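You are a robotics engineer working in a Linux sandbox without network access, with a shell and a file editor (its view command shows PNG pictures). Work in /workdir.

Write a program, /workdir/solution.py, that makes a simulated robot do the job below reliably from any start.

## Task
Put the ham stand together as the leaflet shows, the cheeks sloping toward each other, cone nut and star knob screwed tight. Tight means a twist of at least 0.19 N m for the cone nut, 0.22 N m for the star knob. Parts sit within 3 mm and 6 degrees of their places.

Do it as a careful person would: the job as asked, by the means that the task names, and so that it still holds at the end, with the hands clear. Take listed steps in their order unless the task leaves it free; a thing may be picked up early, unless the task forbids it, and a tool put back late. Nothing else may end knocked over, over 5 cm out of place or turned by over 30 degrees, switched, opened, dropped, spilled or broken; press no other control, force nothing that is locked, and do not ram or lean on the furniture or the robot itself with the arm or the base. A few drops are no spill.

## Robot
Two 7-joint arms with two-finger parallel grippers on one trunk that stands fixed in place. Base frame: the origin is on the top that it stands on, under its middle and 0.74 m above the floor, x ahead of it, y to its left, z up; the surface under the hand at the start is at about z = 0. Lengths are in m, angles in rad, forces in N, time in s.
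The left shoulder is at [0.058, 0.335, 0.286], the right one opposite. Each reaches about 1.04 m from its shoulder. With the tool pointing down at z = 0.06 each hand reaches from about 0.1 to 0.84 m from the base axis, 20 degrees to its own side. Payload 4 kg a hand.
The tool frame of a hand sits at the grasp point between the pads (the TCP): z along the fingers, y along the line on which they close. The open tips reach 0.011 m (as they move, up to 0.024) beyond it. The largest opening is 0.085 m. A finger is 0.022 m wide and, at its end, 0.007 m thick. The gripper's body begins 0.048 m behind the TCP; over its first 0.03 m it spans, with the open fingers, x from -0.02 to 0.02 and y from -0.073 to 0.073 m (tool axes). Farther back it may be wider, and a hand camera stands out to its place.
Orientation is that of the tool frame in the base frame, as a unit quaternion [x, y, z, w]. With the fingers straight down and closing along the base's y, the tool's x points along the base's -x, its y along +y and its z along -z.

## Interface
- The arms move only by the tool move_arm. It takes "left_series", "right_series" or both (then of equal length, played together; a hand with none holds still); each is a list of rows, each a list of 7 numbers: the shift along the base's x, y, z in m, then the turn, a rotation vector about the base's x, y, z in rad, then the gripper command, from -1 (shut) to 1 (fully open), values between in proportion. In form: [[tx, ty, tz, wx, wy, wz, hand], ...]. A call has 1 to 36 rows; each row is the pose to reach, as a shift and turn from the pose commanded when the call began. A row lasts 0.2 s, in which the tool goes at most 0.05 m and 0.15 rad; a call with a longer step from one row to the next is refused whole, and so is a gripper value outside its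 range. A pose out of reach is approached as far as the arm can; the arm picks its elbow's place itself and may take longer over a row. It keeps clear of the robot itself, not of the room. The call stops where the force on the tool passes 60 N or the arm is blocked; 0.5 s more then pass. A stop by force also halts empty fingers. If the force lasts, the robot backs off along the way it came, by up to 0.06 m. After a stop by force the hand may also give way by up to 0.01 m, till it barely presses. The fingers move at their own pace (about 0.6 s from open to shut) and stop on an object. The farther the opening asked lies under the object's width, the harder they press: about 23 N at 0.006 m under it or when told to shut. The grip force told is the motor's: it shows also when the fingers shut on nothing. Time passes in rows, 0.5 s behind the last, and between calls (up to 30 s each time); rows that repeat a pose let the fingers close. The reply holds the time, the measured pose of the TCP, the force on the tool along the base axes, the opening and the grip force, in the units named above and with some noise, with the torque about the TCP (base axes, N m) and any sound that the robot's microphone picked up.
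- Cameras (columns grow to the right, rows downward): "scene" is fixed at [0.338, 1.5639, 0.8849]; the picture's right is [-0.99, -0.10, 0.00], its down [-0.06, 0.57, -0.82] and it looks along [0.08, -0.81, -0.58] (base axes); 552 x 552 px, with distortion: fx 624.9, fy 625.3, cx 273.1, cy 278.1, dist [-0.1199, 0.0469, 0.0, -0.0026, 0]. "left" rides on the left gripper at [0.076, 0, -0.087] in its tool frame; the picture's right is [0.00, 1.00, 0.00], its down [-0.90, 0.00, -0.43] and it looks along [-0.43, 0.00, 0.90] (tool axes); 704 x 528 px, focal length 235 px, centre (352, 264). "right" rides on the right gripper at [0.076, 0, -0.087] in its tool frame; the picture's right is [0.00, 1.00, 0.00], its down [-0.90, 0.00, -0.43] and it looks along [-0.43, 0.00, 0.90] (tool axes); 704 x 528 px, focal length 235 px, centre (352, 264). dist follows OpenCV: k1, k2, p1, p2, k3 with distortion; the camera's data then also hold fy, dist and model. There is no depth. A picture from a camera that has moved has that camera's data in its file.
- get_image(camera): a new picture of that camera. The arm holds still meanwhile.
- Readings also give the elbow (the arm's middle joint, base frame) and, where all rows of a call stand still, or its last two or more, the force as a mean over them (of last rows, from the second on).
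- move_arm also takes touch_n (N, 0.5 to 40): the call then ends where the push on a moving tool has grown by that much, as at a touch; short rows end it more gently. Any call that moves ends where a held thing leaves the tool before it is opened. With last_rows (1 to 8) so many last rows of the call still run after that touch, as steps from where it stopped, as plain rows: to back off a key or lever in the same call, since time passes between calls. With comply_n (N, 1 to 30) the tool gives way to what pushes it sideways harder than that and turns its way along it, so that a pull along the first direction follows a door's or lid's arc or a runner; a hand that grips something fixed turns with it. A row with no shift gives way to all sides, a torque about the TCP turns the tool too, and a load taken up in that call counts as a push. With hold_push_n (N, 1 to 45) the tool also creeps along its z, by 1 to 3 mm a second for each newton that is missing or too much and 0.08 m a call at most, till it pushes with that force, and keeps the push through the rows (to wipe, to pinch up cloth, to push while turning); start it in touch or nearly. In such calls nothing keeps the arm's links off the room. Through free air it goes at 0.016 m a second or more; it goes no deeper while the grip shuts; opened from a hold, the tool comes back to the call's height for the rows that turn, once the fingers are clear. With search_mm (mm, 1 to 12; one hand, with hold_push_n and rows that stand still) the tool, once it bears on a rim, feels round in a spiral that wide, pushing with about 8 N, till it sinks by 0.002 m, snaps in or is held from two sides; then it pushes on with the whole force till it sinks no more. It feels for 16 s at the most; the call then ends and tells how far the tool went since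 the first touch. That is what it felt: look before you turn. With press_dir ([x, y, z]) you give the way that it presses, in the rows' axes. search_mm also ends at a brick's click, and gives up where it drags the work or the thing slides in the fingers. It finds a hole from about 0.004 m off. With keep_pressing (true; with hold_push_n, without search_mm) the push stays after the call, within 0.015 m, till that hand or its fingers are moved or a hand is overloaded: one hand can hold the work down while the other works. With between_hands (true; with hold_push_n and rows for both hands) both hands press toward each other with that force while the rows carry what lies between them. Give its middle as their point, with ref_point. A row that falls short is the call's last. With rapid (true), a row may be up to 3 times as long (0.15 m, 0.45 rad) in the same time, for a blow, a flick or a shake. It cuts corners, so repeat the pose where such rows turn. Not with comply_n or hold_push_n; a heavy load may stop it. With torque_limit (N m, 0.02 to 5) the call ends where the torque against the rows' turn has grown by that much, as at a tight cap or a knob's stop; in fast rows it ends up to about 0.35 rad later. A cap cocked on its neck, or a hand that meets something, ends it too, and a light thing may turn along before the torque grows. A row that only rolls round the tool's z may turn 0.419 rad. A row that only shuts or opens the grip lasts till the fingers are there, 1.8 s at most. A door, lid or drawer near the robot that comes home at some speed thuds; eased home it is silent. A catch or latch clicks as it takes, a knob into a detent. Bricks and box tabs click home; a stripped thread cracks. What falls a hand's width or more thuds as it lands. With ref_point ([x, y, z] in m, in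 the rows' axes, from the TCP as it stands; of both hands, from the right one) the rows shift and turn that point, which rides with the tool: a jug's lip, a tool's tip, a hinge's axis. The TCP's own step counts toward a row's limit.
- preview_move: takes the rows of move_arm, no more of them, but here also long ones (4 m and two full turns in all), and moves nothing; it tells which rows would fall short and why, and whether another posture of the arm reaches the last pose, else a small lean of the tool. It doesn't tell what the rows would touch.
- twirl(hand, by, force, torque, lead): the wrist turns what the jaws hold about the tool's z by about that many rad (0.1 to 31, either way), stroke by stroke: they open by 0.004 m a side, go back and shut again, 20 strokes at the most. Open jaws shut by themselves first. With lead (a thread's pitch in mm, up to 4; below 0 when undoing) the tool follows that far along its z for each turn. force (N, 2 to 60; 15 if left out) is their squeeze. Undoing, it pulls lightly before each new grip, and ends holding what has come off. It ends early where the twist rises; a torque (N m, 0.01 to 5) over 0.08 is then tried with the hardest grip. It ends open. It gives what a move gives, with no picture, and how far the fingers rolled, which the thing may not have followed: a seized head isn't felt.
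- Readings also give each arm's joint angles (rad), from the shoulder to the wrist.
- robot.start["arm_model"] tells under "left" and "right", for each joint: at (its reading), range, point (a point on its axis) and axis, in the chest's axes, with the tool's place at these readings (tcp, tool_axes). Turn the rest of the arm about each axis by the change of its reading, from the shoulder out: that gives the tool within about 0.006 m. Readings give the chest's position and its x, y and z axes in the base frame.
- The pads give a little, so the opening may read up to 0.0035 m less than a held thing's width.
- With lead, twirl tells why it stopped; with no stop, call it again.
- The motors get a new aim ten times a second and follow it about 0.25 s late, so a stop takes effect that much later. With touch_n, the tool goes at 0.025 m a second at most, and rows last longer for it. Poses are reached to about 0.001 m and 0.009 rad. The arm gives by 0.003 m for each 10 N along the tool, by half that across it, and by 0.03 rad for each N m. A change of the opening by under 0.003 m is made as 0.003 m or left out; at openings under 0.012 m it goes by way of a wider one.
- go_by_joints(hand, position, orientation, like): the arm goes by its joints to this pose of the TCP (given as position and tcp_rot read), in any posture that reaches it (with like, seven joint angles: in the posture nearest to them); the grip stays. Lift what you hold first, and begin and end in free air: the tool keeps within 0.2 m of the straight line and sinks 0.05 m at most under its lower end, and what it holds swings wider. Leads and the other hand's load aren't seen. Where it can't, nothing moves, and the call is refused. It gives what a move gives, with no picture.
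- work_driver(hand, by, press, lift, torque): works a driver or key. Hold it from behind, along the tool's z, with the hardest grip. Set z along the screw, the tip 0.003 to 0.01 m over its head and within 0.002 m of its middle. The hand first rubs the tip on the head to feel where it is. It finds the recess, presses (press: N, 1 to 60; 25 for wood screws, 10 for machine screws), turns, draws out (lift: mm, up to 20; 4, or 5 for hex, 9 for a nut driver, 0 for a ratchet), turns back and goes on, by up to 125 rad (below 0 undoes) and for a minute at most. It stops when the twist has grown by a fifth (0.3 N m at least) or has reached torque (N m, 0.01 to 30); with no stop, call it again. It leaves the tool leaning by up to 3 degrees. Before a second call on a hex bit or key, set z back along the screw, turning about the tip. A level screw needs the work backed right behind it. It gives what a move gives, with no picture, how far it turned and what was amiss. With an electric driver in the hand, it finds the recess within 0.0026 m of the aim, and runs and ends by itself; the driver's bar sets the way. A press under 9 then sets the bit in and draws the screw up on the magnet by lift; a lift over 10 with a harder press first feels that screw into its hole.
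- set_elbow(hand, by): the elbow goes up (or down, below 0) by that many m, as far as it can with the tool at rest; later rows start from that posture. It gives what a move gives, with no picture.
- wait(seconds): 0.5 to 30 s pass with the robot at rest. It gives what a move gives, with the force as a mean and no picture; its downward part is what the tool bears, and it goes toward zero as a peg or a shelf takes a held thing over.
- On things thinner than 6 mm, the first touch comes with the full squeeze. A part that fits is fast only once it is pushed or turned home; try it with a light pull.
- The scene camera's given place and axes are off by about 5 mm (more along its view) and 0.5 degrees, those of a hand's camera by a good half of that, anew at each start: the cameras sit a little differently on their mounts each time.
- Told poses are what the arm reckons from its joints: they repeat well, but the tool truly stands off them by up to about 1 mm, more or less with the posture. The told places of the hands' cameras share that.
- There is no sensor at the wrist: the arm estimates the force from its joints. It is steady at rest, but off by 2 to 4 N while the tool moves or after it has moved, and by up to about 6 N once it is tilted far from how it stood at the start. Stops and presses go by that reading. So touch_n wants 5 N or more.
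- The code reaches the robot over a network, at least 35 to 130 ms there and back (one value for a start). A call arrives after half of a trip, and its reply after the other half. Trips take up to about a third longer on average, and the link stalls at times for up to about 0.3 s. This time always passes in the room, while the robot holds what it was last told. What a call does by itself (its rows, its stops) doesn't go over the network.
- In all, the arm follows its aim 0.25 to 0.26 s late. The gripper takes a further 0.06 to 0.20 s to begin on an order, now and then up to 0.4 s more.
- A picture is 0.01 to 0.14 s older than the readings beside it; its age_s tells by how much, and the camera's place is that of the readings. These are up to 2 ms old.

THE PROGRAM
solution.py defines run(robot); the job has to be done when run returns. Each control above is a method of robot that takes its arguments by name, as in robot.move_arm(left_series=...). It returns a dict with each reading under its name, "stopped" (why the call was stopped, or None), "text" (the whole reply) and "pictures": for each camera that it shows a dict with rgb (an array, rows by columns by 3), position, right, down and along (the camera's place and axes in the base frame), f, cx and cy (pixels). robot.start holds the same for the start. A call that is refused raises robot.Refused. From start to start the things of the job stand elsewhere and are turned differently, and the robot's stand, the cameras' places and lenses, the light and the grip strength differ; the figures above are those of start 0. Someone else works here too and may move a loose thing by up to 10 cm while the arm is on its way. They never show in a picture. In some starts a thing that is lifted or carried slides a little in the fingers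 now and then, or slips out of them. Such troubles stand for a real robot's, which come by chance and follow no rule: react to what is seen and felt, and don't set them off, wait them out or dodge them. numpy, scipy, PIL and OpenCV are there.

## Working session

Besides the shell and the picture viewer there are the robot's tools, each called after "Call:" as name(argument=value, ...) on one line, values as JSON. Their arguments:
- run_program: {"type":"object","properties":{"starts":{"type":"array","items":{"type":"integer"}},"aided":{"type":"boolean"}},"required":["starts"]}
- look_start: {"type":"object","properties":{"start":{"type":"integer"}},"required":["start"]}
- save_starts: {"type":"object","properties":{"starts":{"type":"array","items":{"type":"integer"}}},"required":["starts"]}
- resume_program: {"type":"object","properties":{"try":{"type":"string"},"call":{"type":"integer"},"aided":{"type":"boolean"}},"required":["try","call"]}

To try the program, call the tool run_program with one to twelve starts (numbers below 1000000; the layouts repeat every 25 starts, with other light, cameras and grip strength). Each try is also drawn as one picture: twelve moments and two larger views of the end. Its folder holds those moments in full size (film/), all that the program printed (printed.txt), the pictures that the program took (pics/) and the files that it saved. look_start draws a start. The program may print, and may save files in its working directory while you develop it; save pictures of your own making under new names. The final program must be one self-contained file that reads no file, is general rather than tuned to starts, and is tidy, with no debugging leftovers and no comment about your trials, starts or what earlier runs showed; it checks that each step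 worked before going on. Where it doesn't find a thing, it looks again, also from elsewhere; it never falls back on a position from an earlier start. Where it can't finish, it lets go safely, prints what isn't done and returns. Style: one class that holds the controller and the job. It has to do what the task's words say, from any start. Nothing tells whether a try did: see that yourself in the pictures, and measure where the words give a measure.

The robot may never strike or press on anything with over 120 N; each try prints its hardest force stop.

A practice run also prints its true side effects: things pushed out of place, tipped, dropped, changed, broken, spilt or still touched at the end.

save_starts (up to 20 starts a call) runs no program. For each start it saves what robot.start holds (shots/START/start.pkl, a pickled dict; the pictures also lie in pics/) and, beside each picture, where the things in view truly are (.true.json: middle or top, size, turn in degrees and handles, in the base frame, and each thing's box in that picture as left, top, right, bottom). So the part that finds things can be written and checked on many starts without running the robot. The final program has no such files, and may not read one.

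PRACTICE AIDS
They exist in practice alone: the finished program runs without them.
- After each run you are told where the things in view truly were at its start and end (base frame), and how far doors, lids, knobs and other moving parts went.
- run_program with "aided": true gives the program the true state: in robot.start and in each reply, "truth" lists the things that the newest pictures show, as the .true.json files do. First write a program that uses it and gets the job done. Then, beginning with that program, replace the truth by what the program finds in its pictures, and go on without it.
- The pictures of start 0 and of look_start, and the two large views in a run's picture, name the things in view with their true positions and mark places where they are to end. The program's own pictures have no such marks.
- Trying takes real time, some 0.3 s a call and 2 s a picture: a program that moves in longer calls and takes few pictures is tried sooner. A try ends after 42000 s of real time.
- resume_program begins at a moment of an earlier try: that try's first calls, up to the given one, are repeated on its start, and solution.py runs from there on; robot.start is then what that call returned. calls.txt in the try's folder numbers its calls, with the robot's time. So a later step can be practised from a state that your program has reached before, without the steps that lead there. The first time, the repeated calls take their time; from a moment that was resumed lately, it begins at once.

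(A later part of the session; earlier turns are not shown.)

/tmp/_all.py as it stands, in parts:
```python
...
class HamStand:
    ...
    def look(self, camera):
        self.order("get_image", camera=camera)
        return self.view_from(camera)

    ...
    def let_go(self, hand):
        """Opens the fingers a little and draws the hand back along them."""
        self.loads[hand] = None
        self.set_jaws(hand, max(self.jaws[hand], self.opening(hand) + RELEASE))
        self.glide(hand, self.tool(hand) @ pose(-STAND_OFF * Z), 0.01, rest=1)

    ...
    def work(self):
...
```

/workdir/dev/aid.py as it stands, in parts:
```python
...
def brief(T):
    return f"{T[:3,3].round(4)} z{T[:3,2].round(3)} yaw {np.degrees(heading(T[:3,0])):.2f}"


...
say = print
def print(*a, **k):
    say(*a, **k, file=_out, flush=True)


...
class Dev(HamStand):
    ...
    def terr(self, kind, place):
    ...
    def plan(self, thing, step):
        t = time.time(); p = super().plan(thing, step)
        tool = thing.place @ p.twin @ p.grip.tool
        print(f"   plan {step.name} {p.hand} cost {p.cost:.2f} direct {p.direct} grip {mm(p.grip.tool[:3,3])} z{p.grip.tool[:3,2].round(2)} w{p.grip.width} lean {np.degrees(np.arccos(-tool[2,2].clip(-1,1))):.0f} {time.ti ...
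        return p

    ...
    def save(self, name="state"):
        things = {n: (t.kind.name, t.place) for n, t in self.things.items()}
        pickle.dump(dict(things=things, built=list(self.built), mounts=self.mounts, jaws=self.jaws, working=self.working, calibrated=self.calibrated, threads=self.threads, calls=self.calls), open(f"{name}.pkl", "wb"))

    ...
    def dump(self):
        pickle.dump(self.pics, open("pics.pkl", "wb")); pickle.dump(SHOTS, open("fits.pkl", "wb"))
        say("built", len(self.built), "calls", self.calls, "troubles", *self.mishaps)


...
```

View /workdir/v/a.png

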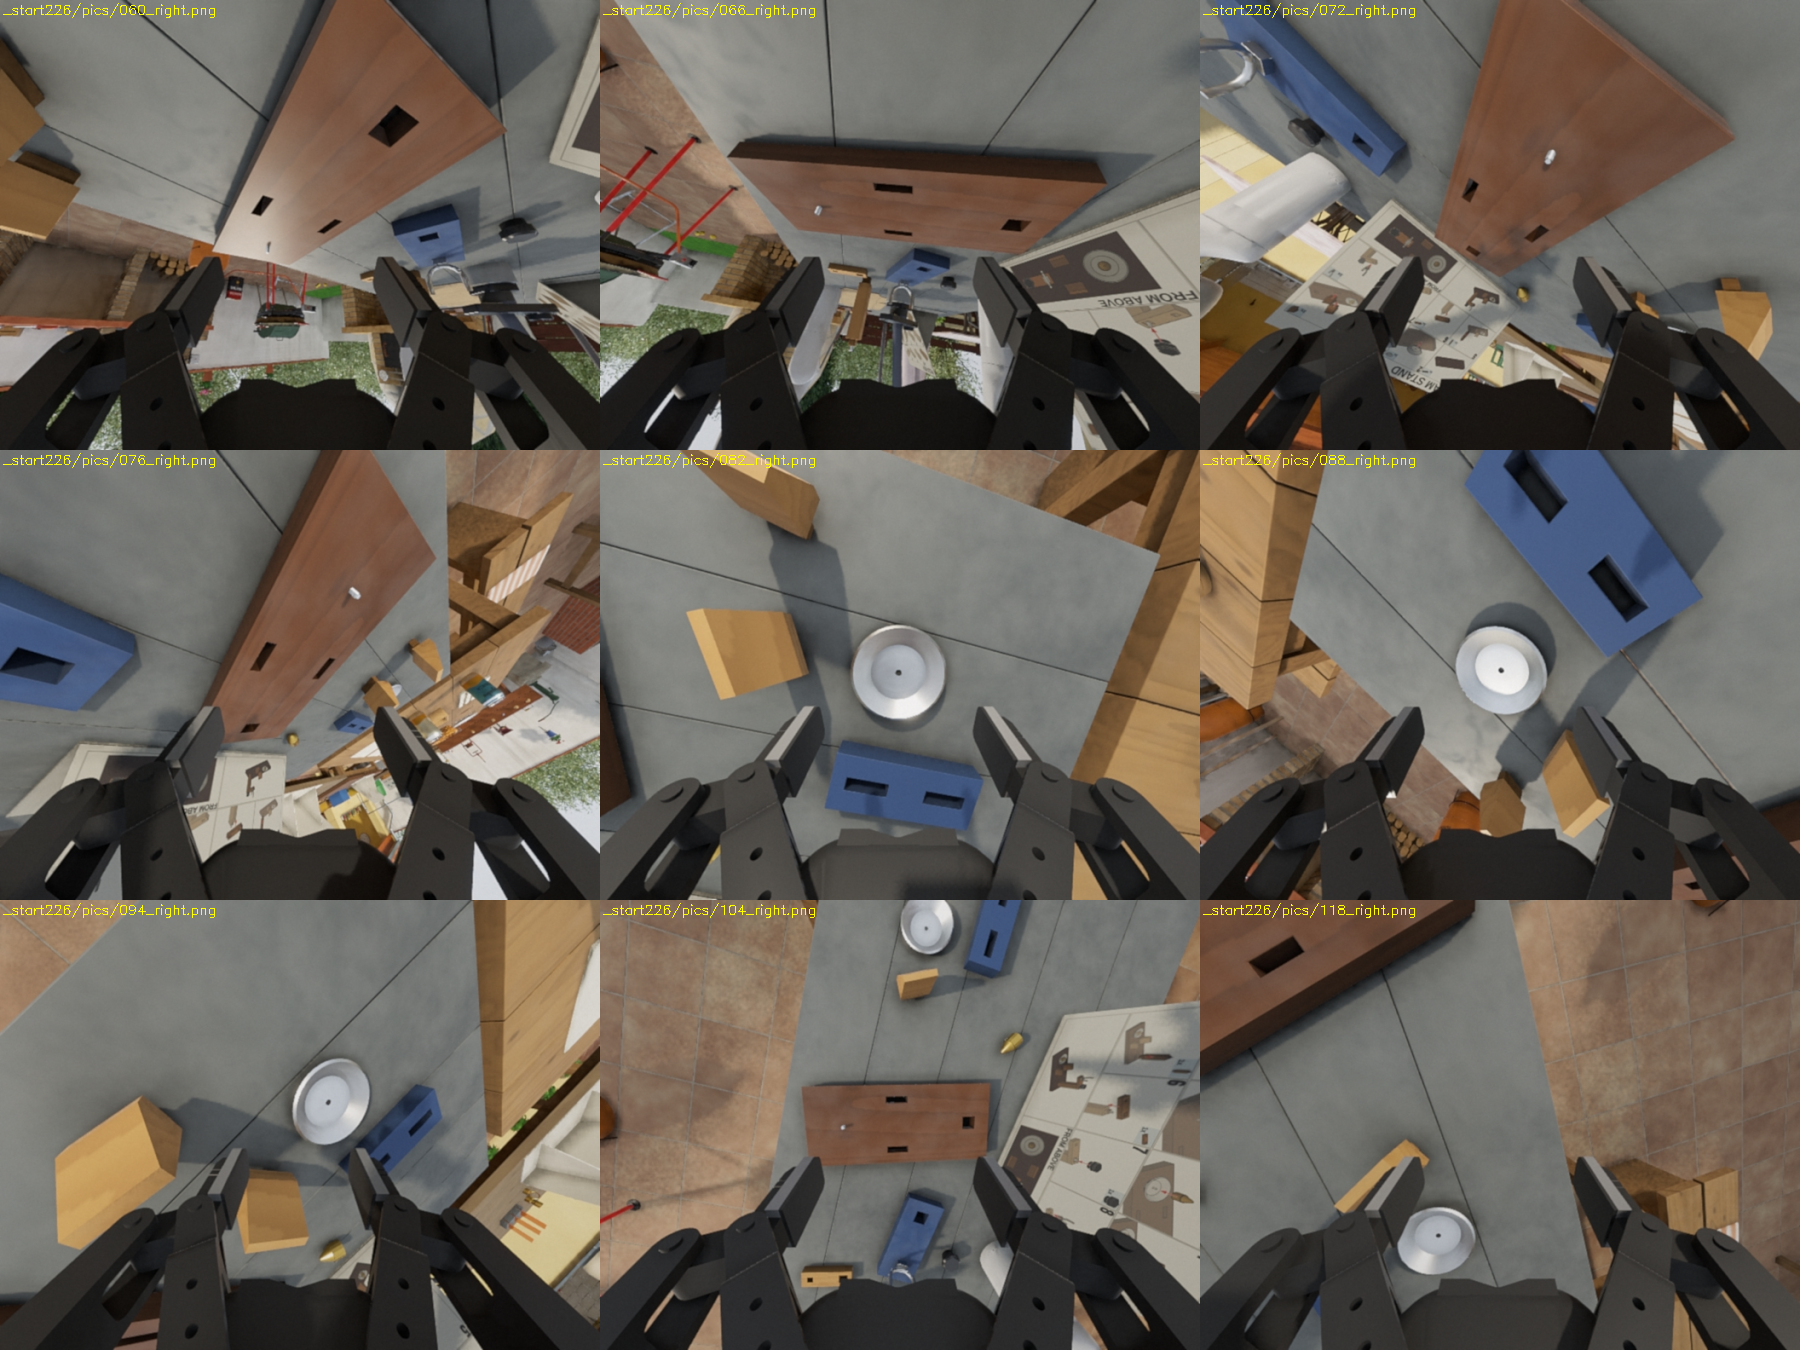

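```bash
cd /workdir && cat dev/src/h_job.py
```

```text
    # ------------------------------------------------------------ taking and putting down

    def pick(self, thing, plan):
        """Takes a thing and lifts it clear."""
        hand, grip = plan.hand, plan.grip
        self.require(np.isfinite(plan.cost), f"no hand can get at the {thing.name}")
        self.take_turn(hand)
        self.threads.pop(thing.name, None)
        thing.place = expected = thing.place @ plan.twin
        self.tried_grips.append(expected @ grip.tool)
        self.set_jaws(hand, max(grip.opening, 0.06))
        self.require(self.travel(hand, expected @ grip.tool @ pose(-STAND_OFF * Z)), f"the {thing.name} is out of reach")
        seen = self.track(thing, [self.look(hand)])
        shift, turn, _ = misfit(thing.kind, thing.place, expected)
        self.require(seen and length(shift) < 0.012 and turn < 0.2, f"the {thing.name} is not where it was seen")
        tool = thing.place @ grip.tool
        self.set_jaws(hand, grip.opening)
        self.glide(hand, tool @ pose(-0.06 * Z))
        self.require(not self.glide(hand, tool, touch_n=10), f"the way to the {thing.name} is blocked")
        self.set_jaws(hand, 0)
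        fits = abs(self.opening(hand) - grip.width) < 0.006 or grip.cost > REGRIP_COST
        self.require(fits and self.opening(hand) > EMPTY, f"the grip missed the {thing.name}")
        self.loads[hand] = Record(thing=thing, width=self.opening(hand) + 0.001, place=inverse(grip.held), grip=grip)
        self.glide(hand, pose(0.045 * Z) @ tool, 0.008, rest=1)

    def measure_load(self, hand):
        """Measures how the thing lies in the fingers now. Returns the view."""
        load, view = self.loads[hand], self.look(hand)
        as_taken = self.tool(hand) @ inverse(load.grip.held)
        place, merit = self.regain(load.thing, [view], SLIDING, GRIPPED, self.tool(hand), [as_taken])
        if merit < LIKELY:
            other, its_merit = self.regain(load.thing, [view], SLIPPING, GRIPPED, self.tool(hand))
            if its_merit > merit + 0.08:
                place, merit = other, its_merit
        self.require(merit > DOUBTFUL, f"the {load.thing.name} can't be made out in the fingers")
        load.place, load.thing.place = inverse(self.tool(hand)) @ place, place
        view.held[load.thing.name] = place
        return view

    def handiest(self, hand, places, costs):
        """Among places for the carried thing, the one that is cheapest when the way there is counted too."""
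        self.require(np.isfinite(costs).any(), f"there is no way to put the {self.loads[hand].thing.name} there")
        best = np.argsort(costs)[:24]
        tools = (self.tool(hand), *places[best] @ inverse(self.loads[hand].place))
        polar = np.array([to_polar(self.shoulders[hand], tool) for tool in tools])
        return best[np.argmin(costs[best] + 0.5 * polar_span(polar[1:] - polar[0]))]

    def let_go(self, hand):
        """Opens the fingers a little and draws the hand back along them."""
        self.loads[hand] = None
        self.set_jaws(hand, max(self.jaws[hand], self.opening(hand) + RELEASE))
        self.glide(hand, self.tool(hand) @ pose(-STAND_OFF * Z), 0.01, rest=1)

    def lower(self, hand, depth):
        """Lets the hand sink till what it carries touches. Tells whether it did."""
        return bool(self.nudge(hand, -depth * Z, 0.002, touch_n=6))

    def set_down(self, hand, step):
        """Lays the carried thing on the table: in the way that is best for the next grip, or else tipped on to another side."""
        load, thing = self.loads[hand], self.loads[hand].thing
        stops, rest, _ = self.stops(thing, step)
        rest = rest.clip(None, 70) - rest.min(initial=70)
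        for tip, cost in ((0.6, 30), (-0.6, 30), (0, 35)):
            tipped = spin(tip, self.tool(hand)[:3, 0]) @ pose(-middle_of(thing.kind, thing.place)) @ thing.place
            tipped = pose(-lowest(thing.kind, tipped) * Z) @ tipped
            others = [pose(spot) @ turn @ tipped for spot in self.free_spots(thing) for turn in folds(12)]
            stops, rest = np.vstack([stops, others]), np.append(rest, np.full(len(others), cost))
        costs = self.load_costs(hand, stops) + rest[:, None]
        stops = (stops[:, None] @ thing.kind.twins).reshape(-1, 4, 4)
        stop = stops[self.handiest(hand, stops, costs.ravel())]
        hover = pose(0.03 * Z) @ stop
        self.require(self.travel(hand, hover @ inverse(load.place)), "the way to a free spot is blocked")
        with contextlib.suppress(RuntimeError):
            self.measure_load(hand)
        if apart(thing.place, hover) > 0.005:
            self.travel(hand, hover @ inverse(load.place))
        self.lower(hand, lowest(thing.kind, thing.place) + 0.025)
        self.let_go(hand)

    # ------------------------------------------------------------ putting parts together

    def vantage(self, hand, tool, mouth):
        """A pose beside the given one, from which the camera sees the mouth of a seat past the carried thing."""
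        load = self.loads[hand]
        shifts = MM * lathe((0, 25), (20, 20), (40, 20), (60, 20), count=8)
        tools = pose(shifts) @ tool
        gaps, slack = self.room(hand, tools, self.body(hand), self.obstacles(hand))
        covered = [hidden(mouth + MM * lathe((10, 0), (22, 0), count=12), (each @ CAMERA)[:3, 3],
                          [(each @ load.place, load.thing.kind.model, 0.002), (each, hand_screens(load.width), 0.002)]).mean()
                   for each in tools]
        return tools[np.argmin(covered + 6 * length(shifts) + 2 * (gaps < 0.006) + 2 * (slack < 0.05))]

    def line_up(self, hand, step):
        """Brings the carried thing right over its seat, after seeing both in one picture. Returns the seat."""
        load, thing, parent = self.loads[hand], self.loads[hand].thing, self.things[step.parent]
        lift = pose((step.travel + HOVER) * Z)
        for _ in range(4):
            costs = self.load_costs(hand, self.passage(step)).max(axis=0)
            twin = thing.kind.twins[self.handiest(hand, self.seat(step) @ thing.kind.twins, costs)]
            planned = lift @ self.seat(step) @ twin @ inverse(load.place)
            self.require(self.travel(hand, self.vantage(hand, planned, carry(self.seat(step), step.mouth[None]))),
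                         f"the {thing.name} can't be carried to its place")
            self.require(self.track(parent, [self.measure_load(hand)]), f"the {parent.name} is not where it was")
            seat, measured = self.seat(step) @ twin, load.place
            seat = seat @ spin(thing.kind.round * turn_between(seat, thing.place)[2])
            if apart(lift @ seat @ inverse(measured), planned) < 0.008:
                self.glide(hand, lift @ seat @ inverse(measured), 0.008, rest=1)
                self.measure_load(hand)
                if length(load.place[:3, 3] - measured[:3, 3]) < 0.002:
                    load.place = measured
                    return seat
        raise RuntimeError(f"the {thing.name} doesn't stay still in the fingers")

    def tap(self, hand, seat, spot):
        """Lowers the carried thing till it touches, at a spot beside its seat. Returns where it came to rest."""
        load = self.loads[hand]
        height = (load.thing.place - seat)[2, 3]
        self.glide(hand, pose(spot + height * Z) @ seat @ inverse(load.place), rest=1)
        aside = (load.thing.place - seat)[:3, 3] * (1, 1, 0)
        self.lower(hand, height + 0.005)
        return aside, (load.thing.place - seat)[2, 3]

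    def feel_in(self, hand, step, seat):
        """Taps the carried thing down where its seat most likely is, then beside that, till it goes in.

        The jaws centre a thing between them, so the doubt is greatest along their faces.
        """
        grid = MM * np.reshape(np.mgrid[-4:4:25j, -7:7:43j, 0:1], (3, -1)).T
        jaws = spin(heading(self.tool(hand)[:3, 1]))
        spots, belief = carry(jaws, grid), 1 / (1 + length(grid / (0.0013, 0.0019, 1)) ** 2) ** 2
        catches = np.exp(-(length(grid[:, None] - grid) / CATCH) ** 4)
        misses, drop = [], 0.0015 if step.thread else 0.004
        for count in range(24):
            beside = step.thread and not count
            aside, height = self.tap(hand, seat, 0.007 * jaws[:3, 0] if beside else spots[np.argmax(catches @ belief)])
            if not beside and (height < step.rim - 0.008 or misses and height < np.median(misses) - drop):
                return
            self.require(count or height < step.travel + 0.007, f"the {step.name} touches something above its seat")
            misses.append(height)
            belief *= 1 - 0.9 * np.exp(-(length(spots - aside) / CATCH) ** 4)
            self.nudge(hand, max(0.005, step.rim + 0.002 - height) * Z)
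        raise RuntimeError(f"the {step.name} doesn't go in")

    def insert(self, hand, step):
        """Puts the carried thing into its seat and lets go once it is seen there.

        A screwed part is let go as soon as it has dropped on to its thread: lifted again, it would take its bolt along.
        """
        thing = self.loads[hand].thing
        seat = self.line_up(hand, step)
        self.feel_in(hand, step, seat)
        if step.thread:
            self.threads[step.name] = "started"
        else:
            if (thing.place - seat)[2, 3] > 0.002:
                self.nudge(hand, -((thing.place - seat)[2, 3] + 0.004) * Z, 0.001, touch_n=12)
            with contextlib.suppress(RuntimeError):
                self.measure_load(hand)
            shift, turn = misfit(thing.kind, thing.place, seat)[:2]
            self.require(length(shift[:2]) < 0.008 and turn < 0.25 and shift[2] < step.rim - 0.004,
                         f"the {thing.name} did not go in")
        self.let_go(hand)

    def reach_round(self, thing, step, plan):
        """Brings the open fingers down round a screwed part."""
        hand, parent = plan.hand, self.things[step.parent]
        tool = inverse(parent.place) @ plan.tool
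        self.require(np.isfinite(plan.cost), f"no hand can get at the {thing.name}")
        self.take_turn(hand)
        self.set_jaws(hand, 0.06)
        self.require(self.travel(hand, parent.place @ tool @ pose(-0.05 * Z)), f"the {thing.name} is out of reach")
        self.require(self.track(parent, [self.look(hand)]), f"the {parent.name} is not where it was")
        self.set_jaws(hand, plan.grip.opening)
        self.require(not self.glide(hand, parent.place @ tool, touch_n=10), f"the way to the {thing.name} is blocked")

    def tighten(self, thing, step, plan):
        """Grips a screwed part from above and turns it till the twist has risen."""
        self.reach_round(thing, step, plan)
        self.threads[step.name] = "started"
        self.threads[step.name] = "tight" if self.twirl(plan.hand, step.thread, plan.height) else "turned in vain"
        self.let_go(plan.hand)

    def twirl(self, hand, thread, height):
        """Screws what is between the fingers down by its height. Tells whether the twist rose well over what makes it tight.

        A rise counts once it is felt again, or once the fingers have rolled for more than the thread's length.
        """
        start, rolled, rises, least = self.tool(hand)[:3, 3], 0.0, 0, thread.tight + 0.04
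        for call in range(11):
            self.order("twirl", hand=hand, by=8, lead=thread.pitch, force=60 if rises else 20,
                       torque=thread.firm if call < 9 else least)
            self.jaws[hand] = self.opening(hand)
            self.require(self.opening(hand) > 0.02, "the fingers came off the part")
            slipped = re.search(r"at about ([\d.]+) N m", self.state["text"])
            rises += "rose to the torque" in self.state["text"] or bool(slipped and float(slipped[1]) >= least)
            rolled += self.state["fingers rolled"]
            if rises + (rolled > 45) >= 2:
                return True
            sunk = min(height, thread.pitch * MM * rolled / (2 * np.pi))
            self.nudge(hand, start - sunk * Z - self.tool(hand)[:3, 3], rest=1)
        return False

    def lean(self):
        """Measures how far the star knob stands from the spot right over the post's socket."""
        board, knob = self.things["board"], self.things[KNOB.name]
        views = self.locate(knob)
        self.require(self.track(board, views) and self.track(knob, views), "the post's lean can't be made out")
        return length((knob.place - board.place @ POST.seat)[:2, 3])

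    def push_post(self):
        """With one finger on the star knob, pushes the post away from the hoof rest as far as it goes, and eases off slowly."""
        board, knob = self.things["board"], self.things[KNOB.name]
        away = board.place[:3, 0]
        plan = self.plan_from_above(knob, KNOB, lambda tools, strains: strains + 20 * (1 - np.abs(tools[:, :3, 1] @ away)))
        self.reach_round(knob, KNOB, plan)
        back = (board.place @ POST.seat - self.seat(KNOB))[:3, 3] * (1, 1, 0)
        middle = pose(back) @ self.tool(plan.hand)
        self.nudge(plan.hand, back + ((plan.grip.opening - plan.grip.width) / 2 + 0.009) * away, 0.001, touch_n=6)
        self.glide(plan.hand, middle, 0.001, rest=1)
        self.glide(plan.hand, middle @ pose(-STAND_OFF * Z), 0.01)
        for step in STEPS[-3:]:
            self.things[step.name].place = pose(back) @ self.things[step.name].place

    def straighten(self):
        """The hoof rest's weight tips the post in the play of its socket; with its tenon on the far wall it stands upright."""
        while self.pushes < 4:
            self.pushes += 1
            self.push_post()
            if self.lean() < 0.0025:
                return
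        print("The post may still lean in its socket.")

    # ------------------------------------------------------------ the job

    def inspect(self, thing, step):
        """Finds a thing. Tells whether it is in line with its seat, and whether it is down in that too."""
        parent, views = self.things[step.parent], self.locate(thing)
        if length(misfit(thing.kind, thing.place, self.seat(step))[0]) < 0.04 and not self.track(parent, views):
            self.locate(parent)
        shift, turn, twin = misfit(thing.kind, thing.place, self.seat(step))
        thing.place = thing.place @ inverse(twin)
        leeway = 2.5 if step.thread or step.name in self.built else 1
        in_line = length(shift[:2]) < 0.003 * leeway and turn < 0.1 * leeway and shift[2] < step.rim + 0.003
        return in_line, in_line and shift[2] < (0.0045 if step.name in self.built else 0.0027)

    def review(self, doubted=()):
        """Looks over the work, and finds anew what is doubted and whatever is no longer where it was."""
        board = self.things["board"]
        self.set_jaws(self.working, FULL_OPENING)
        view = self.view_of(self.working, board.place[:3, 3], 0.42)

        def gone(thing, least):
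            views = self.among([view], thing, True)
            return thing.name in doubted or likeness(thing.kind, thing.place[None], views, 0.002, benefit=1) < least

        if gone(board, 0.8):
            self.locate(board)
        for step in STEPS:
            if gone(self.things[step.name], PLAIN) and not self.inspect(self.things[step.name], step)[1]:
                self.built.pop(step.name, None)

    def recover(self, step):
        """Frees the working hand after a trouble: it lays down what it carries and draws back."""
        hand = self.working
        with contextlib.suppress(*self.troubles):
            if self.loads[hand]:
                self.glide(hand, pose(0.04 * Z) @ self.tool(hand), 0.008, rest=1)
                with contextlib.suppress(RuntimeError):
                    self.measure_load(hand)
                return self.set_down(hand, step)
        with contextlib.suppress(*self.troubles):
            if self.loads[hand]:
                self.lower(hand, 0.3)
        self.let_go(hand)

    def shift(self, thing, step, plan):
        """Moves a thing to a free spot on the table."""
        self.pick(thing, plan)
        with contextlib.suppress(RuntimeError):
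            self.measure_load(plan.hand)
        self.set_down(plan.hand, step)

    def clear_way(self, thing, step, planner):
        """Moves aside the loose part that keeps the hands from a thing."""
        loose = [other for other in STEPS if other is not step and other.name not in self.built]
        for other in sorted(loose, key=lambda other: length((self.things[other.name].place - thing.place)[:2, 3]))[:3]:
            blocker = self.things.pop(other.name)
            helps = np.isfinite(planner(thing, step).cost)
            self.things[other.name] = blocker
            if helps:
                self.locate(blocker)
                self.shift(blocker, other, self.plan(blocker, other))
                return self.locate(blocker)
        raise RuntimeError(f"no hand can get at the {thing.name}")

    def advance(self, step):
        """Looks how far a step has got, and does what comes next in it."""
        thing = self.things[step.name]
        in_line, down = self.inspect(thing, step)
        if down and (not step.thread or self.threads.get(step.name) == "tight"):
            if step is STEPS[-1]:
                self.straighten()
            seat = self.seat(step)
            thing.place = seat @ spin(thing.kind.round * turn_between(seat, thing.place)[2])
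            self.built[step.name] = thing
            return self.review()
        on_thread = step.thread and (down or in_line and self.threads.get(step.name) != "turned in vain")
        planner = self.plan_turning if on_thread else self.plan
        plan = planner(thing, step)
        if not np.isfinite(plan.cost):
            self.clear_way(thing, step, planner)
        elif on_thread:
            self.tighten(thing, step, plan)
        elif plan.direct:
            self.pick(thing, plan)
            self.measure_load(plan.hand)
            self.insert(plan.hand, step)
        else:
            self.shift(thing, step, plan)

    def assemble(self):
        """Works at the first step of the leaflet that is not done, till all are."""
        tries = {step.name: 18 for step in STEPS}
        while step := next((step for step in STEPS if step.name not in self.built), None):
            self.require(tries[step.name] > 0, f"the {step.name} could not be put in its place")
            tries[step.name] -= 1
            try:
                self.advance(step)
            except self.troubles as trouble:
                print(f"{step.name}: {trouble}; trying again")
                tries[step.name] -= 6 * isinstance(trouble, LookupError)
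                with contextlib.suppress(*self.troubles):
                    self.recover(step)
                    self.review(("board", step.parent))

    def work(self):
        try:
            self.survey()
            self.assemble()
        except self.troubles as trouble:
            print(f"Stopped: {trouble}")
        for hand in HANDS:
            with contextlib.suppress(*self.troubles):
                self.park(hand)
        missing = [step.name for step in STEPS if step.name not in self.built]
        print("Not done: " + ", ".join(missing) if missing else "The ham stand is put together.")


def run(robot):
    HamStand(robot).work()
```

```bash
cd /workdir && cat dev/src/g_planning.py; cat dev/aid.py
```

```text
    # ------------------------------------------------------------ choosing grips

    def strain(self, hand, thing, tools, openings, least=CLEAR):
        """What it costs to have the hand open round a thing at these poses; infinite where it can't be."""
        costs, obstacles = np.full(tools.shape[:-2], np.inf), self.obstacles(hand, [thing.name])
        within = (tools[..., 2, 3] - 0.1 * tools[..., 2, 2] > 0.05) & (posture(self.shoulders[hand], tools).slack > 0)
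        for opening in np.unique(openings):
            able = np.flatnonzero(within & np.equal(openings, opening))
            for batch in np.array_split(able, len(able) // 1000 + 1):
                poses = tools.reshape(-1, 4, 4)[batch]
                gaps, slack = self.room(hand, np.stack([poses, poses @ pose(-STAND_OFF * Z)]), hand_balls(opening), obstacles)
                strain = 2 * (1 - slack).clip(0) ** 2 + 150 * (0.008 - gaps).clip(0) + 0.5 * (hand != self.working)
                costs.flat[batch] = np.where((gaps > least) & (slack > 0), strain, np.inf).max(axis=0)
        for tried in self.tried_grips:
            near = length(tools[..., :3, 3] - tried[:3, 3]) < 0.02
            costs[near] += 1.5 * (dot(tools[near][:, :3, 1:3], tried[:3, 1:3]).sum(axis=1) > 1.98)
        return costs

    def grip_costs(self, hand, thing, grips, places, putting=False, least=CLEAR):
        """For each place, look-alike turn and grip of a thing, the cost of taking it there or of putting it there."""
        tools = np.array([grip.held if putting else grip.tool for grip in grips])
        tools = pose(0.004 * putting * Z) @ places[..., None, None, :, :] @ thing.kind.twins[:, None] @ tools
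        openings = [grip.width + RELEASE if putting else grip.opening for grip in grips]
        costs = self.strain(hand, thing, tools, openings, least)
        # A camera that hangs under the hand faces the thing squarely, and can't see it tip in the fingers.
        return costs + 8 * putting * (-tools[..., 2, 0]).clip(0)

    def seat(self, step):
        """Where a step's part belongs. The seat stands upright, whatever play its parent has."""
        seat = self.things[step.parent].place @ step.seat
        return righted(seat, seat[:3, 2], carry(seat, step.mouth[None])[0])

    def passage(self, step):
        """The lowest and the highest place that a step's part passes on its way in."""
        return pose(np.outer((-0.002, step.travel + HOVER), Z)) @ self.seat(step)

    def seat_costs(self, hand, thing, grips, step):
        """For each look-alike turn and grip of a thing, the cost of seating it."""
        return self.grip_costs(hand, thing, grips, self.passage(step), True).max(axis=0) + [grip.cost for grip in grips]

    def load_costs(self, hand, places):
        """For each place and look-alike turn of the carried thing, the cost of putting it there as it is held now."""
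        load = self.loads[hand]
        grip = Record(held=inverse(load.place), width=load.width)
        return self.grip_costs(hand, load.thing, [grip], places, True, GRAZING)[..., 0]

    def free_spots(self, thing):
        """Places on the table with room round them, between the parts, where a thing can be set down."""
        others = [other for other in self.things.values() if other is not thing]
        corners = np.array([other.place[:2, 3] for other in self.things.values()] + [(0.3, 0)])
        spots = np.reshape(np.meshgrid(np.arange(0.2, 0.75, 0.03), np.arange(-0.7, 0.7, 0.03), 0.02), (3, -1)).T
        edges = ConvexHull(corners).equations
        spots = spots[(spots[:, :2] @ edges[:, :2].T + edges[:, 2]).max(axis=1) < 0]
        gaps = np.min([clearance(spots[:, None] + Z, 0, [obstacle(pose(Z) @ other.place, other.kind.bulk)], 0.12)
                       for other in others], axis=0)
        reach = np.min([np.abs(length(spots - shoulder * (1, 1, 0)) - 0.48) for shoulder in self.shoulders.values()], axis=0)
        merit, chosen = gaps - 0.2 * reach, []
        while len(chosen) < 6 and np.isfinite(merit).any():
            chosen.append(spots[merit.argmax()] * (1, 1, 0))
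            merit[length(spots - spots[merit.argmax()]) < 0.08] = -np.inf
        return np.array(chosen)

    def stops(self, thing, step):
        """Poses in which a thing can lie on free spots, the cost of getting it from each one to its seat,
        and for each hand and grip the cost of going by way of the best stop."""
        kind, turns = thing.kind, spin(np.arange(12) * np.pi / 6)
        stops = np.array([pose(spot) @ turn @ rest for spot in self.free_spots(thing) for rest in kind.rests
                          for turn in turns[:1 if kind.round and abs(rest[2, 2]) > 0.99 else 12]])
        corners = carry(stops, kind.outline[::len(kind.outline) // 60 + 1]) + 0.02 * Z
        stops = stops[clearance(corners, 0, self.obstacles(self.working, [thing.name])) > 0.01]
        puts, takes = (np.array([self.grip_costs(hand, thing, kind.grips, stops, putting).min(axis=1) for hand in HANDS])
                       for putting in (True, False))
        onward = seats = np.array([self.seat_costs(hand, thing, kind.grips, step).min(axis=0) for hand in HANDS])
        for _ in range(3):
            rest = REGRIP_COST + (takes + onward[:, None]).min(axis=(0, 2))
            by_stop = (puts + rest[:, None]).min(axis=1, initial=np.inf) + [0.3 * grip.cost for grip in kind.grips]
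            onward = np.minimum(seats, by_stop)
        return stops, rest, by_stop

    def rough_grips(self, thing):
        """Grips with the jaws level, for a thing that leans or is hard to reach. They only serve to move it."""
        lean, bearing, roll = np.reshape(np.meshgrid(np.arange(6) * 0.25, np.arange(12) * np.pi / 6,
                                                     np.arange(24) * np.pi / 12), (3, -1))
        axes = spin(bearing) @ spin(lean, Y) @ spin(roll - bearing) @ spin(np.pi, X)
        axes = axes[np.abs(axes[:, 2, 1]) < 0.3]
        found = []
        for heart, back in itertools.product(carry(thing.place, thing.kind.hearts), (0.012, 0.018)):
            tools = inverse(thing.place) @ pose(heart) @ axes
            local = carry(inverse(tools), thing.kind.outline)
            between = (np.abs(local[..., 0]) < 0.016) & (local[..., 2] < 0.03 - back)
            low, high = (np.where(between, side * local[..., 1], 0).max(axis=1) for side in (-1, 1))
            palm = (np.abs(local[..., 0]) < 0.06) & (np.abs(local[..., 1]) < 0.05) & (local[..., 2] < -0.035 - back)
            for index in np.flatnonzero((low + high < 0.076) & (low + high > 0.008) & ~palm.any(axis=1)):
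                tool, width = tools[index] @ pose((0, (high - low)[index] / 2, -back)), (low + high)[index].round(3)
                found.append(Record(tool=tool, held=tool, width=width, opening=min(width.round(2) + 0.014, FULL_OPENING),
                                    cost=3 * REGRIP_COST + 60 * width + 100 * back))
        return found

    def plan(self, thing, step):
        """The best hand and grip for a thing: to take it straight to its seat, or else to a stop on the table."""
        grips = thing.kind.grips
        picks = np.array([self.grip_costs(hand, thing, grips, thing.place) for hand in HANDS])
        onward = np.array([self.seat_costs(hand, thing, grips, step).min(axis=0) for hand in HANDS])
        direct = np.isfinite(onward)
        if (picks + onward[:, None]).min() > REGRIP_COST:
            by_stop = self.stops(thing, step)[2]
            direct, onward = onward < by_stop, np.minimum(onward, by_stop)
        costs = picks + onward[:, None]
        if not np.isfinite(costs.min()) and (rough := self.rough_grips(thing)):
            grips, direct = rough, np.zeros((2, len(rough)), bool)
            tools = thing.place @ np.array([grip.tool for grip in grips])
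            costs = np.array([[self.strain(hand, thing, tools, [grip.opening for grip in grips])] for hand in HANDS])
            costs += [grip.cost for grip in grips]
        hand, twin, grip = np.unravel_index(costs.argmin(), costs.shape)
        return Record(cost=costs.min(), hand=HANDS[hand], twin=thing.kind.twins[twin], grip=grips[grip],
                      direct=direct[hand, grip])

    def plan_from_above(self, thing, step, judge):
        """The best hand and pose for the open fingers round a screwed part, upright if that can be.

        judge gives the costs of poses all round the part, from those poses and their strains.
        """
        grip, height, options = thing.kind.grips[0], max((thing.place - self.seat(step))[2, 3], 0), []
        upright = self.seat(step) @ folds(24) @ grip.tool
        pads = pose(carry(upright[0], (fingertip(grip.width) - 0.006) * Z[None])[0])
        for hand, lean in itertools.product(HANDS, np.radians([0, 2, 4, 5, 6, 7, 8, 9, 10, 12])):
            across = np.cross(unit((pads[:3, 3] - self.shoulders[hand]) * (1, 1, 0)), Z)
            tools = pads @ spin(lean, across) @ inverse(pads) @ upright
            costs = judge(tools, self.strain(hand, thing, tools, grip.opening)) + 30 * lean
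            options.append(Record(cost=costs.min(), hand=hand, grip=grip, height=height,
                                  tool=pose(height * Z) @ tools[costs.argmin()]))
        return min(options, key=lambda option: option.cost)

    def plan_turning(self, thing, step):
        """The best hand and pose for turning a screwed part, with room for a whole stroke."""
        return self.plan_from_above(thing, step, lambda _, strains: ndimage.maximum_filter1d(strains, 11, mode="wrap"))


# ================================================================ development only
import pickle, time, traceback
np.set_printoptions(precision=4, suppress=True, linewidth=200)
TRUE_KINDS = {"ham stand board": "board", "stand post": "post", "stand arm": "arm", "hoof rest": "hoof", "side cheek": "cheek",
              "steel dish": "dish", "cone nut": "nut", "star knob": "knob", "cheek holder": "holder", "parts block": "block", "leaflet": "leaflet"}


def true_place(t):
    k = TRUE_KINDS[t["name"]]
    K = KINDS[k]
    yaw = np.radians(t["yaw"] + (180 if k == "cheek" else 0))
    if k == "nut" and t["tilt"] > 45:
        return pose((*t["centre"][:2], 0), (0, 0, yaw)) @ K.rests[1]
    if k == "leaflet":
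        return pose((*t["centre"][:2], 0), (0, 0, yaw))
    p = pose(t["centre"], (0, 0, yaw)) @ pose(-K.middle)
    if abs(p[2, 3]) < .0015: p[2, 3] = 0
    return p


def brief(T):
    return f"{T[:3,3].round(4)} z{T[:3,2].round(3)} yaw {np.degrees(heading(T[:3,0])):.2f}"


def overlay(pairs, view, size=420, pad=14, whole=False):
    P = []
    for model, place in pairs:
        e = visible_edges(model, place, view, 2.0)
        P.append(project(view, carry(inverse(eye_of(view)) @ place, e.points))[0])
    px = P[0]
    if not len(px) or whole: px = np.array([[0, 0], view.rgb.shape[1::-1]])
    c = (px.min(0) + px.max(0)) / 2; s = size / ((px.max(0) - px.min(0)).max() + 2 * pad)
    M = np.array([[s, 0, size / 2 - s * c[0]], [0, s, size / 2 - s * c[1]]])
    im = cv2.warpAffine(np.ascontiguousarray(view.rgb[..., ::-1]), M, (size, size), flags=cv2.INTER_CUBIC)
    for px, col in zip(P, [(0, 255, 0), (255, 0, 255), (0, 255, 255)] * 9):
        for p in px * s + M[:, 2]: cv2.circle(im, (int(p[0] * 16), int(p[1] * 16)), 12, col, -1, cv2.LINE_AA, 4)
    return im


SHOTS, LAST_FIT, _fit = [], [], fit


def fit(*a, **k):
    LAST_FIT.append(_fit(*a, **k)); del LAST_FIT[:-20]; return LAST_FIT[-1]


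_out = open("log.txt", "w") if __name__ == "<run_path>" else None
say = print


def print(*a, **k):
    say(*a, **k, file=_out, flush=True)


def mm(v):
    return "[" + " ".join(f"{1000 * x:.1f}" for x in v) + "]"


class Dev(HamStand):
    loud = False

    def __init__(self, robot):
        super().__init__(robot)
        self.calls, self.pics, self.truth, self.mishaps = 0, [], {}, []
        self.note_truth()

    def note_truth(self):
        for t in self.state.get("truth") or []:
            k = TRUE_KINDS.get(t["name"])
            if k == "cheek":
                old = [n for n in self.truth if n.startswith("cheek")]
                d = [np.linalg.norm(np.subtract(self.truth[n]["centre"], t["centre"])) for n in old]
                k = old[int(np.argmin(d))] if old and (min(d) < .02 or len(old) == 2) else "cheek" + str(len(old))
            if k: self.truth[k] = t

    def from_truth(self):
        names = dict(zip(["dish", "nut", "cheek0", "cheek1", "post", "arm", "knob", "hoof"], [s.name for s in STEPS]))
        for n, t in self.truth.items():
            self.things[names.get(n, n)] = Record(name=names.get(n, n), kind=KINDS[TRUE_KINDS[t["name"]]], place=true_place(t))

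    def terr(self, kind, place):
        corners = carry(place, np.vstack(kind.model.solids)); mid = carry(place, kind.middle[None])[0]
        T = [t for n, t in self.truth.items() if n.startswith(kind.name)]
        if not T: return f"at {mm(mid)} z{place[:3,2].round(2)}"
        t = min(T, key=lambda t: length(mid - t["centre"]))
        e = mid - t["centre"]
        tilt = np.degrees(np.arccos(np.clip(place[2, 2], -1, 1)))
        yaw = (np.degrees(heading(place[:3, 0])) - t["yaw"] + 45) % 90 - 45
        return f"err {mm(e)} tilt {tilt:.0f}/{t['tilt']} dyaw {0 if kind.round else yaw:.0f}" + (" <<<BAD" if length(e) > .008 and kind.name != "leaflet" else "")

    def shot(self, thing, place, view, text):
        im = overlay([(thing.kind.model, place)], view, 300, 25); cv2.putText(im, f"{len(SHOTS)} {thing.kind.name} {text}", (3, 14), 0, .5, (0, 255, 255), 1)
        SHOTS.append(cv2.imencode(".jpg", im)[1]); return f"#{len(SHOTS) - 1}"

    def seek(self, thing, views, centre, radius, tumbled=False):
        t = time.time(); place, merit = super().seek(thing, views, centre, radius, tumbled)
        print(f"    seek {thing.name} v{len(views)} r{radius:.2f}{' tumbled' * tumbled} merit {merit:.2f}", self.terr(thing.kind, place), self.shot(thing, place, views[-1], f"{merit:.2f}"), f"{time.time()-t:.1f}s")
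        return place, merit

    def regain(self, thing, views, spread, freedom, pivot, earlier=()):
        t = time.time(); place, merit = super().regain(thing, views, spread, freedom, pivot, earlier)
        d = inverse(pivot)[:3, :3] @ (carry(place, thing.kind.middle[None]) - carry(thing.place, thing.kind.middle[None]))[0]
        print(f"    {'inhand' if freedom is GRIPPED else 'regain'} {thing.name} merit {merit:.2f} moved {mm(d)} {np.degrees(length(turn_between(place, thing.place))):.1f}deg",
              self.terr(thing.kind, place), self.shot(thing, place, views[-1], f"{merit:.2f}"), f"{time.time()-t:.1f}s")
        return place, merit

    def track(self, thing, views):
        old = thing.place; LAST_FIT.clear(); ok = super().track(thing, views); place, support = next((f for f in LAST_FIT if f[0] is thing.place), max(LAST_FIT, key=lambda f: f[1]))
        print(f"    track {thing.name} {support:.2f}/{len(LAST_FIT)} moved {mm((place - old)[:3, 3])} {np.degrees(turn_between(old, place)).round(1)}", self.terr(thing.kind, place), self.shot(thing, place, views[-1], f"{support:.2f}"))
        return ok

    def calibrate(self, views):
        super().calibrate(views); m = views[0].mount
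        print("    calibrate", len(views), mm(m[:3, 3]), np.degrees(turn_between(np.eye(4), m)).round(2), self.terr(KINDS["board"], self.things["board"].place))

    def plan(self, thing, step):
        t = time.time(); p = super().plan(thing, step)
        tool = thing.place @ p.twin @ p.grip.tool
        print(f"   plan {step.name} {p.hand} cost {p.cost:.2f} direct {p.direct} grip {mm(p.grip.tool[:3,3])} z{p.grip.tool[:3,2].round(2)} w{p.grip.width} lean {np.degrees(np.arccos(-tool[2,2].clip(-1,1))):.0f} {time.time()-t:.1f}s")
        return p

    def inspect(self, thing, step):
        r = super().inspect(thing, step); shift, turn, _ = misfit(thing.kind, thing.place, self.seat(step))
        print(f"   inspect {step.name} {r[0]} {r[1]} {mm(shift)} {np.degrees(turn):.1f}deg"); return r

    def lower(self, hand, depth):
        r = super().lower(hand, depth); load = self.loads[hand]
        if getattr(self, "aim", None) is not None: print(f"    lower {r} {mm((load.thing.place - self.aim)[:3, 3])} F{self.force(hand)}")
        return r

    def feel_in(self, hand, step, seat):
        self.aim = seat
        try: super().feel_in(hand, step, seat)
        finally: self.aim = None

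    def recover(self, step):
        self.mishaps.append(f"{step.kind.name}:{self.calls}"); print("!! TROUBLE", self.calls, traceback.format_exc().strip().split("\n")[-1]); super().recover(step)

    def advance(self, step):
        if step.name != getattr(self, "last_step", None): print("=====", step.name, "call", self.calls, "t", self.state["clock"])
        self.last_step = step.name; self.save(f"s{self.calls}"); super().advance(step)

    def locate(self, thing):
        print("   locate", thing.name, self.calls); return super().locate(thing)

    def lean(self):
        r = super().lean(); print("   lean", mm([r])); return r

    def straighten(self):
        print("   straighten", self.calls); return super().straighten()

    def set_down(self, hand, step):
        print("   set_down", self.calls); return super().set_down(hand, step)

    def review(self, *a):
        print("   review", self.calls); super().review(*a)

    def order(self, control, **a):
        self.calls += 1
        r = super().order(control, **a)
        self.note_truth()
        hand = a.get("hand") or ("left" if "left_series" in a else "right")
        if control == "get_image":
            self.pics.append(dict({k: v for k, v in self.state["pictures"][a["camera"]].items() if k != "rgb"}, camera=a["camera"], truth=self.state.get("truth"), call=self.calls,
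                                  state={k: v for k, v in self.state.items() if k.startswith(("left_", "right_"))}, things={n: t.place.copy() for n, t in self.things.items()},
                                  mount=self.mounts[a["camera"]].copy()))
        elif (r and "as much as was asked" not in r) or self.loud or ("reach" in self.state["text"] and control != "set_elbow") or control not in ("move_arm", "set_elbow"):
            extra = " | ".join(l for l in self.state["text"].split("\n") if not l.startswith(("left_", "right_", "chest", "clock", "left joints", "right joints")))
            print(f"  [{self.calls}] {control}", {k: v for k, v in a.items() if "series" not in k}, mm(self.state[hand + "_position"]), "F", self.state[hand + "_wrist_force"],
                  "T", self.state[hand + "_wrist_torque"], "w", self.opening(hand), self.state[hand + "_grasp_force"], extra)
        elif "sound" in self.state["text"]:
            print(f"  [{self.calls}] SOUND", [l for l in self.state["text"].split("\n") if "sound" in l])
        return r

    def travel(self, hand, goal):
        ok = super().travel(hand, goal)
        if not ok: print(f"  [{self.calls}] travel FAILED", hand, brief(goal), self.state[hand + "_joint angles"], f"slack {posture(self.shoulders[hand], goal).slack:.2f}")
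        return ok

    def save(self, name="state"):
        things = {n: (t.kind.name, t.place) for n, t in self.things.items()}
        pickle.dump(dict(things=things, built=list(self.built), mounts=self.mounts, jaws=self.jaws, working=self.working, calibrated=self.calibrated, threads=self.threads, calls=self.calls), open(f"{name}.pkl", "wb"))

    def restore(self, path):
        d = pickle.load(open(path, "rb"))
        self.things = {n: Record(name=n, kind=KINDS[k], place=p) for n, (k, p) in d.pop("things").items()}
        self.built = {n: self.things[n] for n in d.pop("built")}; self.unseen = []
        vars(self).update(d)

    def dump(self):
        pickle.dump(self.pics, open("pics.pkl", "wb")); pickle.dump(SHOTS, open("fits.pkl", "wb"))
        say("built", len(self.built), "calls", self.calls, "troubles", *self.mishaps)


def run(robot):
    j = Dev(robot)
    try: j.work()
    except Exception: print(traceback.format_exc()); say(traceback.format_exc()[-400:])
    finally: j.dump()
```

```bash
cd /workdir
cat > dev/x7.py <<'E'


class Dev2(Dev):
    def pick(self, thing, plan):
        self.loud = True
        for n, t in self.things.items(): print("   believed", n, brief(t.place), self.terr(t.kind, t.place))
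        self.save("pick"); pickle.dump(plan, open("plan.pkl", "wb"))
        try: super().pick(thing, plan)
        except RuntimeError as e:
            print("!!", e); self.look(plan.hand); self.look("scene"); print({n: t for n, t in self.truth.items() if n.startswith("cheek")})
            self.let_go(plan.hand); self.look(plan.hand); self.look("scene"); print({n: t for n, t in self.truth.items() if n.startswith("cheek")})
        raise KeyboardInterrupt


def run(robot):
    j = Dev2(robot)
    try: j.work()
    except KeyboardInterrupt: pass
    except Exception: print(traceback.format_exc()); say(traceback.format_exc()[-400:])
    finally: j.dump()
E
dev/build.sh dev/aid.py dev/x7.py; sed -n '/^def dish_grips/,/^def resting/p;/^KINDS/,$p' dev/src/b_parts.py
```

```text
1971 solution.py
def dish_grips():
    """Pinches on the wall of the dish. One that is steeper than the wall lets the dish swing into line as it rises.

    They aim a little inside the wall, so that the outer finger lifts the rim before the inner one can press it away.
    """
    def pinch(point, lean, depth, play):
        axes = spin(np.radians(lean), Y)[:3, :3]
        return grips(point, axes[:, 0], 3.5, (0,), (depth,), ahead=-axes[:, 2], play=play)

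    found = []
    for point, lean, play, overlap, cost in (((37.5, 0, 7.5), 25, 11.5, 11, 0), ((37, 0, 9.3), 38, 9, 9, 0),
                                             ((36.3, 0, 10.5), 50, 7, 7, 0.6)):
        for grip, held in zip(pinch(point, lean, 0, play), pinch((44.7, 0, 15), 50, overlap, play)):
            found.append(Record(**{**vars(grip), "held": held.tool, "cost": cost}))
    return found


def resting(model, down):
KINDS = {each.name: each for each in (
    kind("board", shape([box(350, 150, (4, 28)), lathe((3, 28), (3, 38.5), (2, 40), count=12, x=-105)],
                        [window(135, 0, 28, 24.5, 24.5), window(-5, 48, 28, 40.6, 12.5),
                         window(-5, -48, 28, 40.6, 12.5)]), "walnut"),
    kind("leaflet", shape([prism(420, [(-96, 0), (-92, 0), (52, 265), (55, 264)])]), "paper",
         bulk=hulls([prism(420, [(-96, 0), (97, 0), (97, 20), (56, 266), (50, 266)])])),
    kind("block", shape([box(190, 80, (0, 26))], [window(-59, 0, 26, 26, 26)]), "blue"),
    kind("holder", shape([box(150, 60, (0, 26))], [window(x, 0, 26, 42, 14) for x in (-40, 40)]), "blue", folds(2)),
    kind("dish", shape([lathe((29, 0), (46, 13.7), (43.5, 16.2), count=32)], [ring(28, 3, 32), ring(3.2, 3, 12)]),
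         "steel", folds(24), holds=dish_grips(), bulk=hulls([lathe((29, 0), (29, 3), count=12)] + dish_wall())),
    kind("nut", shape([lathe((13.2, 0), (13.2, 20), count=16), lathe((11.8, 20), (2.4, 40), count=16)],
                      [ring(3.5, 0, 12)[::-1]]), "brass", folds(24), (-Z, X, (20, 0, 10.8)),
         grips((0, 0, 13), Y, 26.5, (0, 20, 35, 45, 52, 135), (6,), play=14)
         + grips((0, 0, 12), Y, 26.5, (60, 75, 90, 105, 120), (8, 5), play=14)
         + grips((0, 0, 20), Z, 40, (0,), (6, 3), 1.5, -X, 12), [(0, 0, 11)]),
    kind("cheek", shape([prism(52, [(-16, 20), (16, 20), (16, 34), (-7, 78), (-16, 78)]), box(40, (-10, 2), (0.5, 20))]),
         "beech", downs=(-Z, -Y, (0, 44, 23), X, -X),
         holds=grips((0, -4, 45), X, 52, WIDE_FAN, (15, 7)) + grips((0, -8, 50), X, 52, (72,), (7, 3))
         + grips((0, 0, 28), Y, 32, FAN + (60, -60, 90, -90), (5, 0), 2, play=14),
         hearts=[(0, -4, 45), (0, -9, 62)], tenon=20),
    kind("post", shape([box(36, 36, (22, 172)), box(24, 24, (0, 22)), box(18, 18, (172, 189)),
                        lathe((4, 189), (4, 200), count=12)]), "beech", folds(4), (-Z, X),
         grips((0, 0, 148), Y, 36, WIDE_FAN, (12, 8)) + grips((0, 0, 110), Y, 36, (60, 75, 90, -60, -75, -90), (12,), 0.3),
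         [(0, 0, 70), (0, 0, 100), (0, 0, 130), (0, 0, 155)], 22),
    kind("arm", shape([box(106, 36, (0, 18))], [window(x, 0, z, size, size)[::way] for x, size in ((35, 18.6), (-35, 12.6))
                                                for z, way in ((18, 1), (0, -1))]),
         "beech", (np.eye(4), pose(18 * MM * Z, np.pi * X)), (-Z, Y),
         grips((15, 0, 9), Y, 36, FAN, (7, 4, 1.5)) + grips((35, 0, 9), Y, 36, FAN, (7, 4, 1.5), 0.3)
         + grips((-5, 0, 9), Z, 18, FAN, (10,), 1, Y) + grips((-5, 0, 9), Z, 18, FAN, (10,), 1, -Y),
         [(-25, 0, 9), (0, 0, 9), (25, 0, 9)]),
    kind("knob", shape([lathe((15, 0), (15, 14)), np.vstack([hexagon(21, 14), hexagon(21, 25), hexagon(18, 28)])],
                       [ring(4.3, 0, 12)[::-1]]), "black", folds(6), (-Z, Z, Y, (0, 14, -4)),
         grips((0, 0, 19), Y, 38, (0, 15, 30, 45, 180), (12, 8), play=19)
         + grips((0, 0, 19), X, 42, (0, 15, 30, 45, 60, 90, 120), (12, 8), 0.6, play=15)
         + grips((0, 0, 12), X, 42, (120, 135, 150), (10,), 0.6, play=15), [(0, 0, 19)]),
    kind("hoof", shape([box(18, 22, (16, 28)), box(12, 12, (0, 16))] + fork()), "steel", folds(2), (-Z, (1, 0, 0.1)),
         grips((0, 0, 22), X, 18, FAN[:3], (4, 1.5)) + grips((0, 0, 66), Y, 62, WIDE_FAN, (18, 9, 2), 2.5),
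         [(0, 0, 22), (0, 0, 32)], 16),
)}

# The steps of the leaflet: a part, its kind, what it goes on, its seat there, how far above that seat it has to pass,
# how high it rests where it misses its seat, and for a screwed part its thread.
STEPS = [Record(name=name, kind=KINDS[sort], parent=parent, seat=pose(np.array(at) * MM, turn * Z), travel=travel * MM,
                rim=rim * MM, mouth=rim * MM * Z + 35 * MM * X * (sort == "arm"), thread=thread)
         for name, sort, parent, at, turn, travel, rim, thread in (
    ("steel dish", "dish", "board", (-105, 0, 28), 0, 12, 12, None),
    ("cone nut", "nut", "board", (-105, 0, 31), 0, 9, 9, Record(pitch=1.0, tight=0.19, firm=0.29)),
    ("first cheek", "cheek", "board", (-5, -44, 8), 0, 20, 20, None),
    ("second cheek", "cheek", "board", (-5, 44, 8), np.pi, 20, 20, None),
    ("post", "post", "board", (135, 0, 6), 0, 22, 22, None),
    ("arm", "arm", "post", (-35, 0, 172), 0, 28, 17, None),
    ("star knob", "knob", "arm", (35, 0, 18), 0, 10, 10, Record(pitch=1.25, tight=0.22, firm=0.5)),
    ("hoof rest", "hoof", "arm", (-35, 0, 2), 0, 16, 16, None))]
POST, KNOB = STEPS[4], STEPS[6]
```

Call:
run_program(starts=[226], aided=true)

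```text
start 226: the program ran to its end; ended at 203 s after 91 calls; force stops 0; side effects: ham dish is still touched; picture: runs/034_start226/film.png
truly, at the start (base frame, m): ham stand board middle [0.467, -0.291, 0.02], turned -120.0 degrees; stand post middle [0.167, 0.024, 0.1], turned 59.0 degrees; stand arm middle [0.256, 0.018, 0.009], turned -124.0 degrees; hoof rest middle [0.203, -0.137, 0.049], turned 128.0 degrees; side cheek middle [0.665, -0.436, 0.039], turned 72.0 degrees; side cheek middle [0.73, -0.344, 0.039], turned 126.0 degrees; steel dish middle [0.741, -0.51, 0.008], turned -159.0 degrees; cone nut middle [0.488, -0.552, 0.014], turned 103.0 degrees; star knob middle [0.136, -0.229, 0.014], turned -33.0 degrees; leaflet middle [0.275, -0.58, 0.133], turned 129.0 degrees; parts block middle [0.237, -0.18, 0.013], turned 128.0 degrees; cheek holder middle [0.686, -0.615, 0.013], turned 135.0 degrees
truly, at the end (base frame, m): ham stand board middle [0.467, -0.291, 0.02], turned -120.0 degrees; stand post middle [0.167, 0.024, 0.1], turned 59.0 degrees; stand arm middle [0.256, 0.018, 0.009], turned -124.0 degrees; hoof rest middle [0.203, -0.137, 0.049], turned 128.0 degrees; side cheek middle [0.665, -0.436, 0.039], turned 72.0 degrees; side cheek middle [0.73, -0.344, 0.039], turned 126.0 degrees; steel dish middle [0.74, -0.506, 0.036], turned -159.0 degrees; cone nut middle [0.488, -0.552, 0.014], turned 103.0 degrees; cheek holder middle [0.686, -0.615, 0.013], turned 135.0 degrees
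built 0 calls 91 troubles
```

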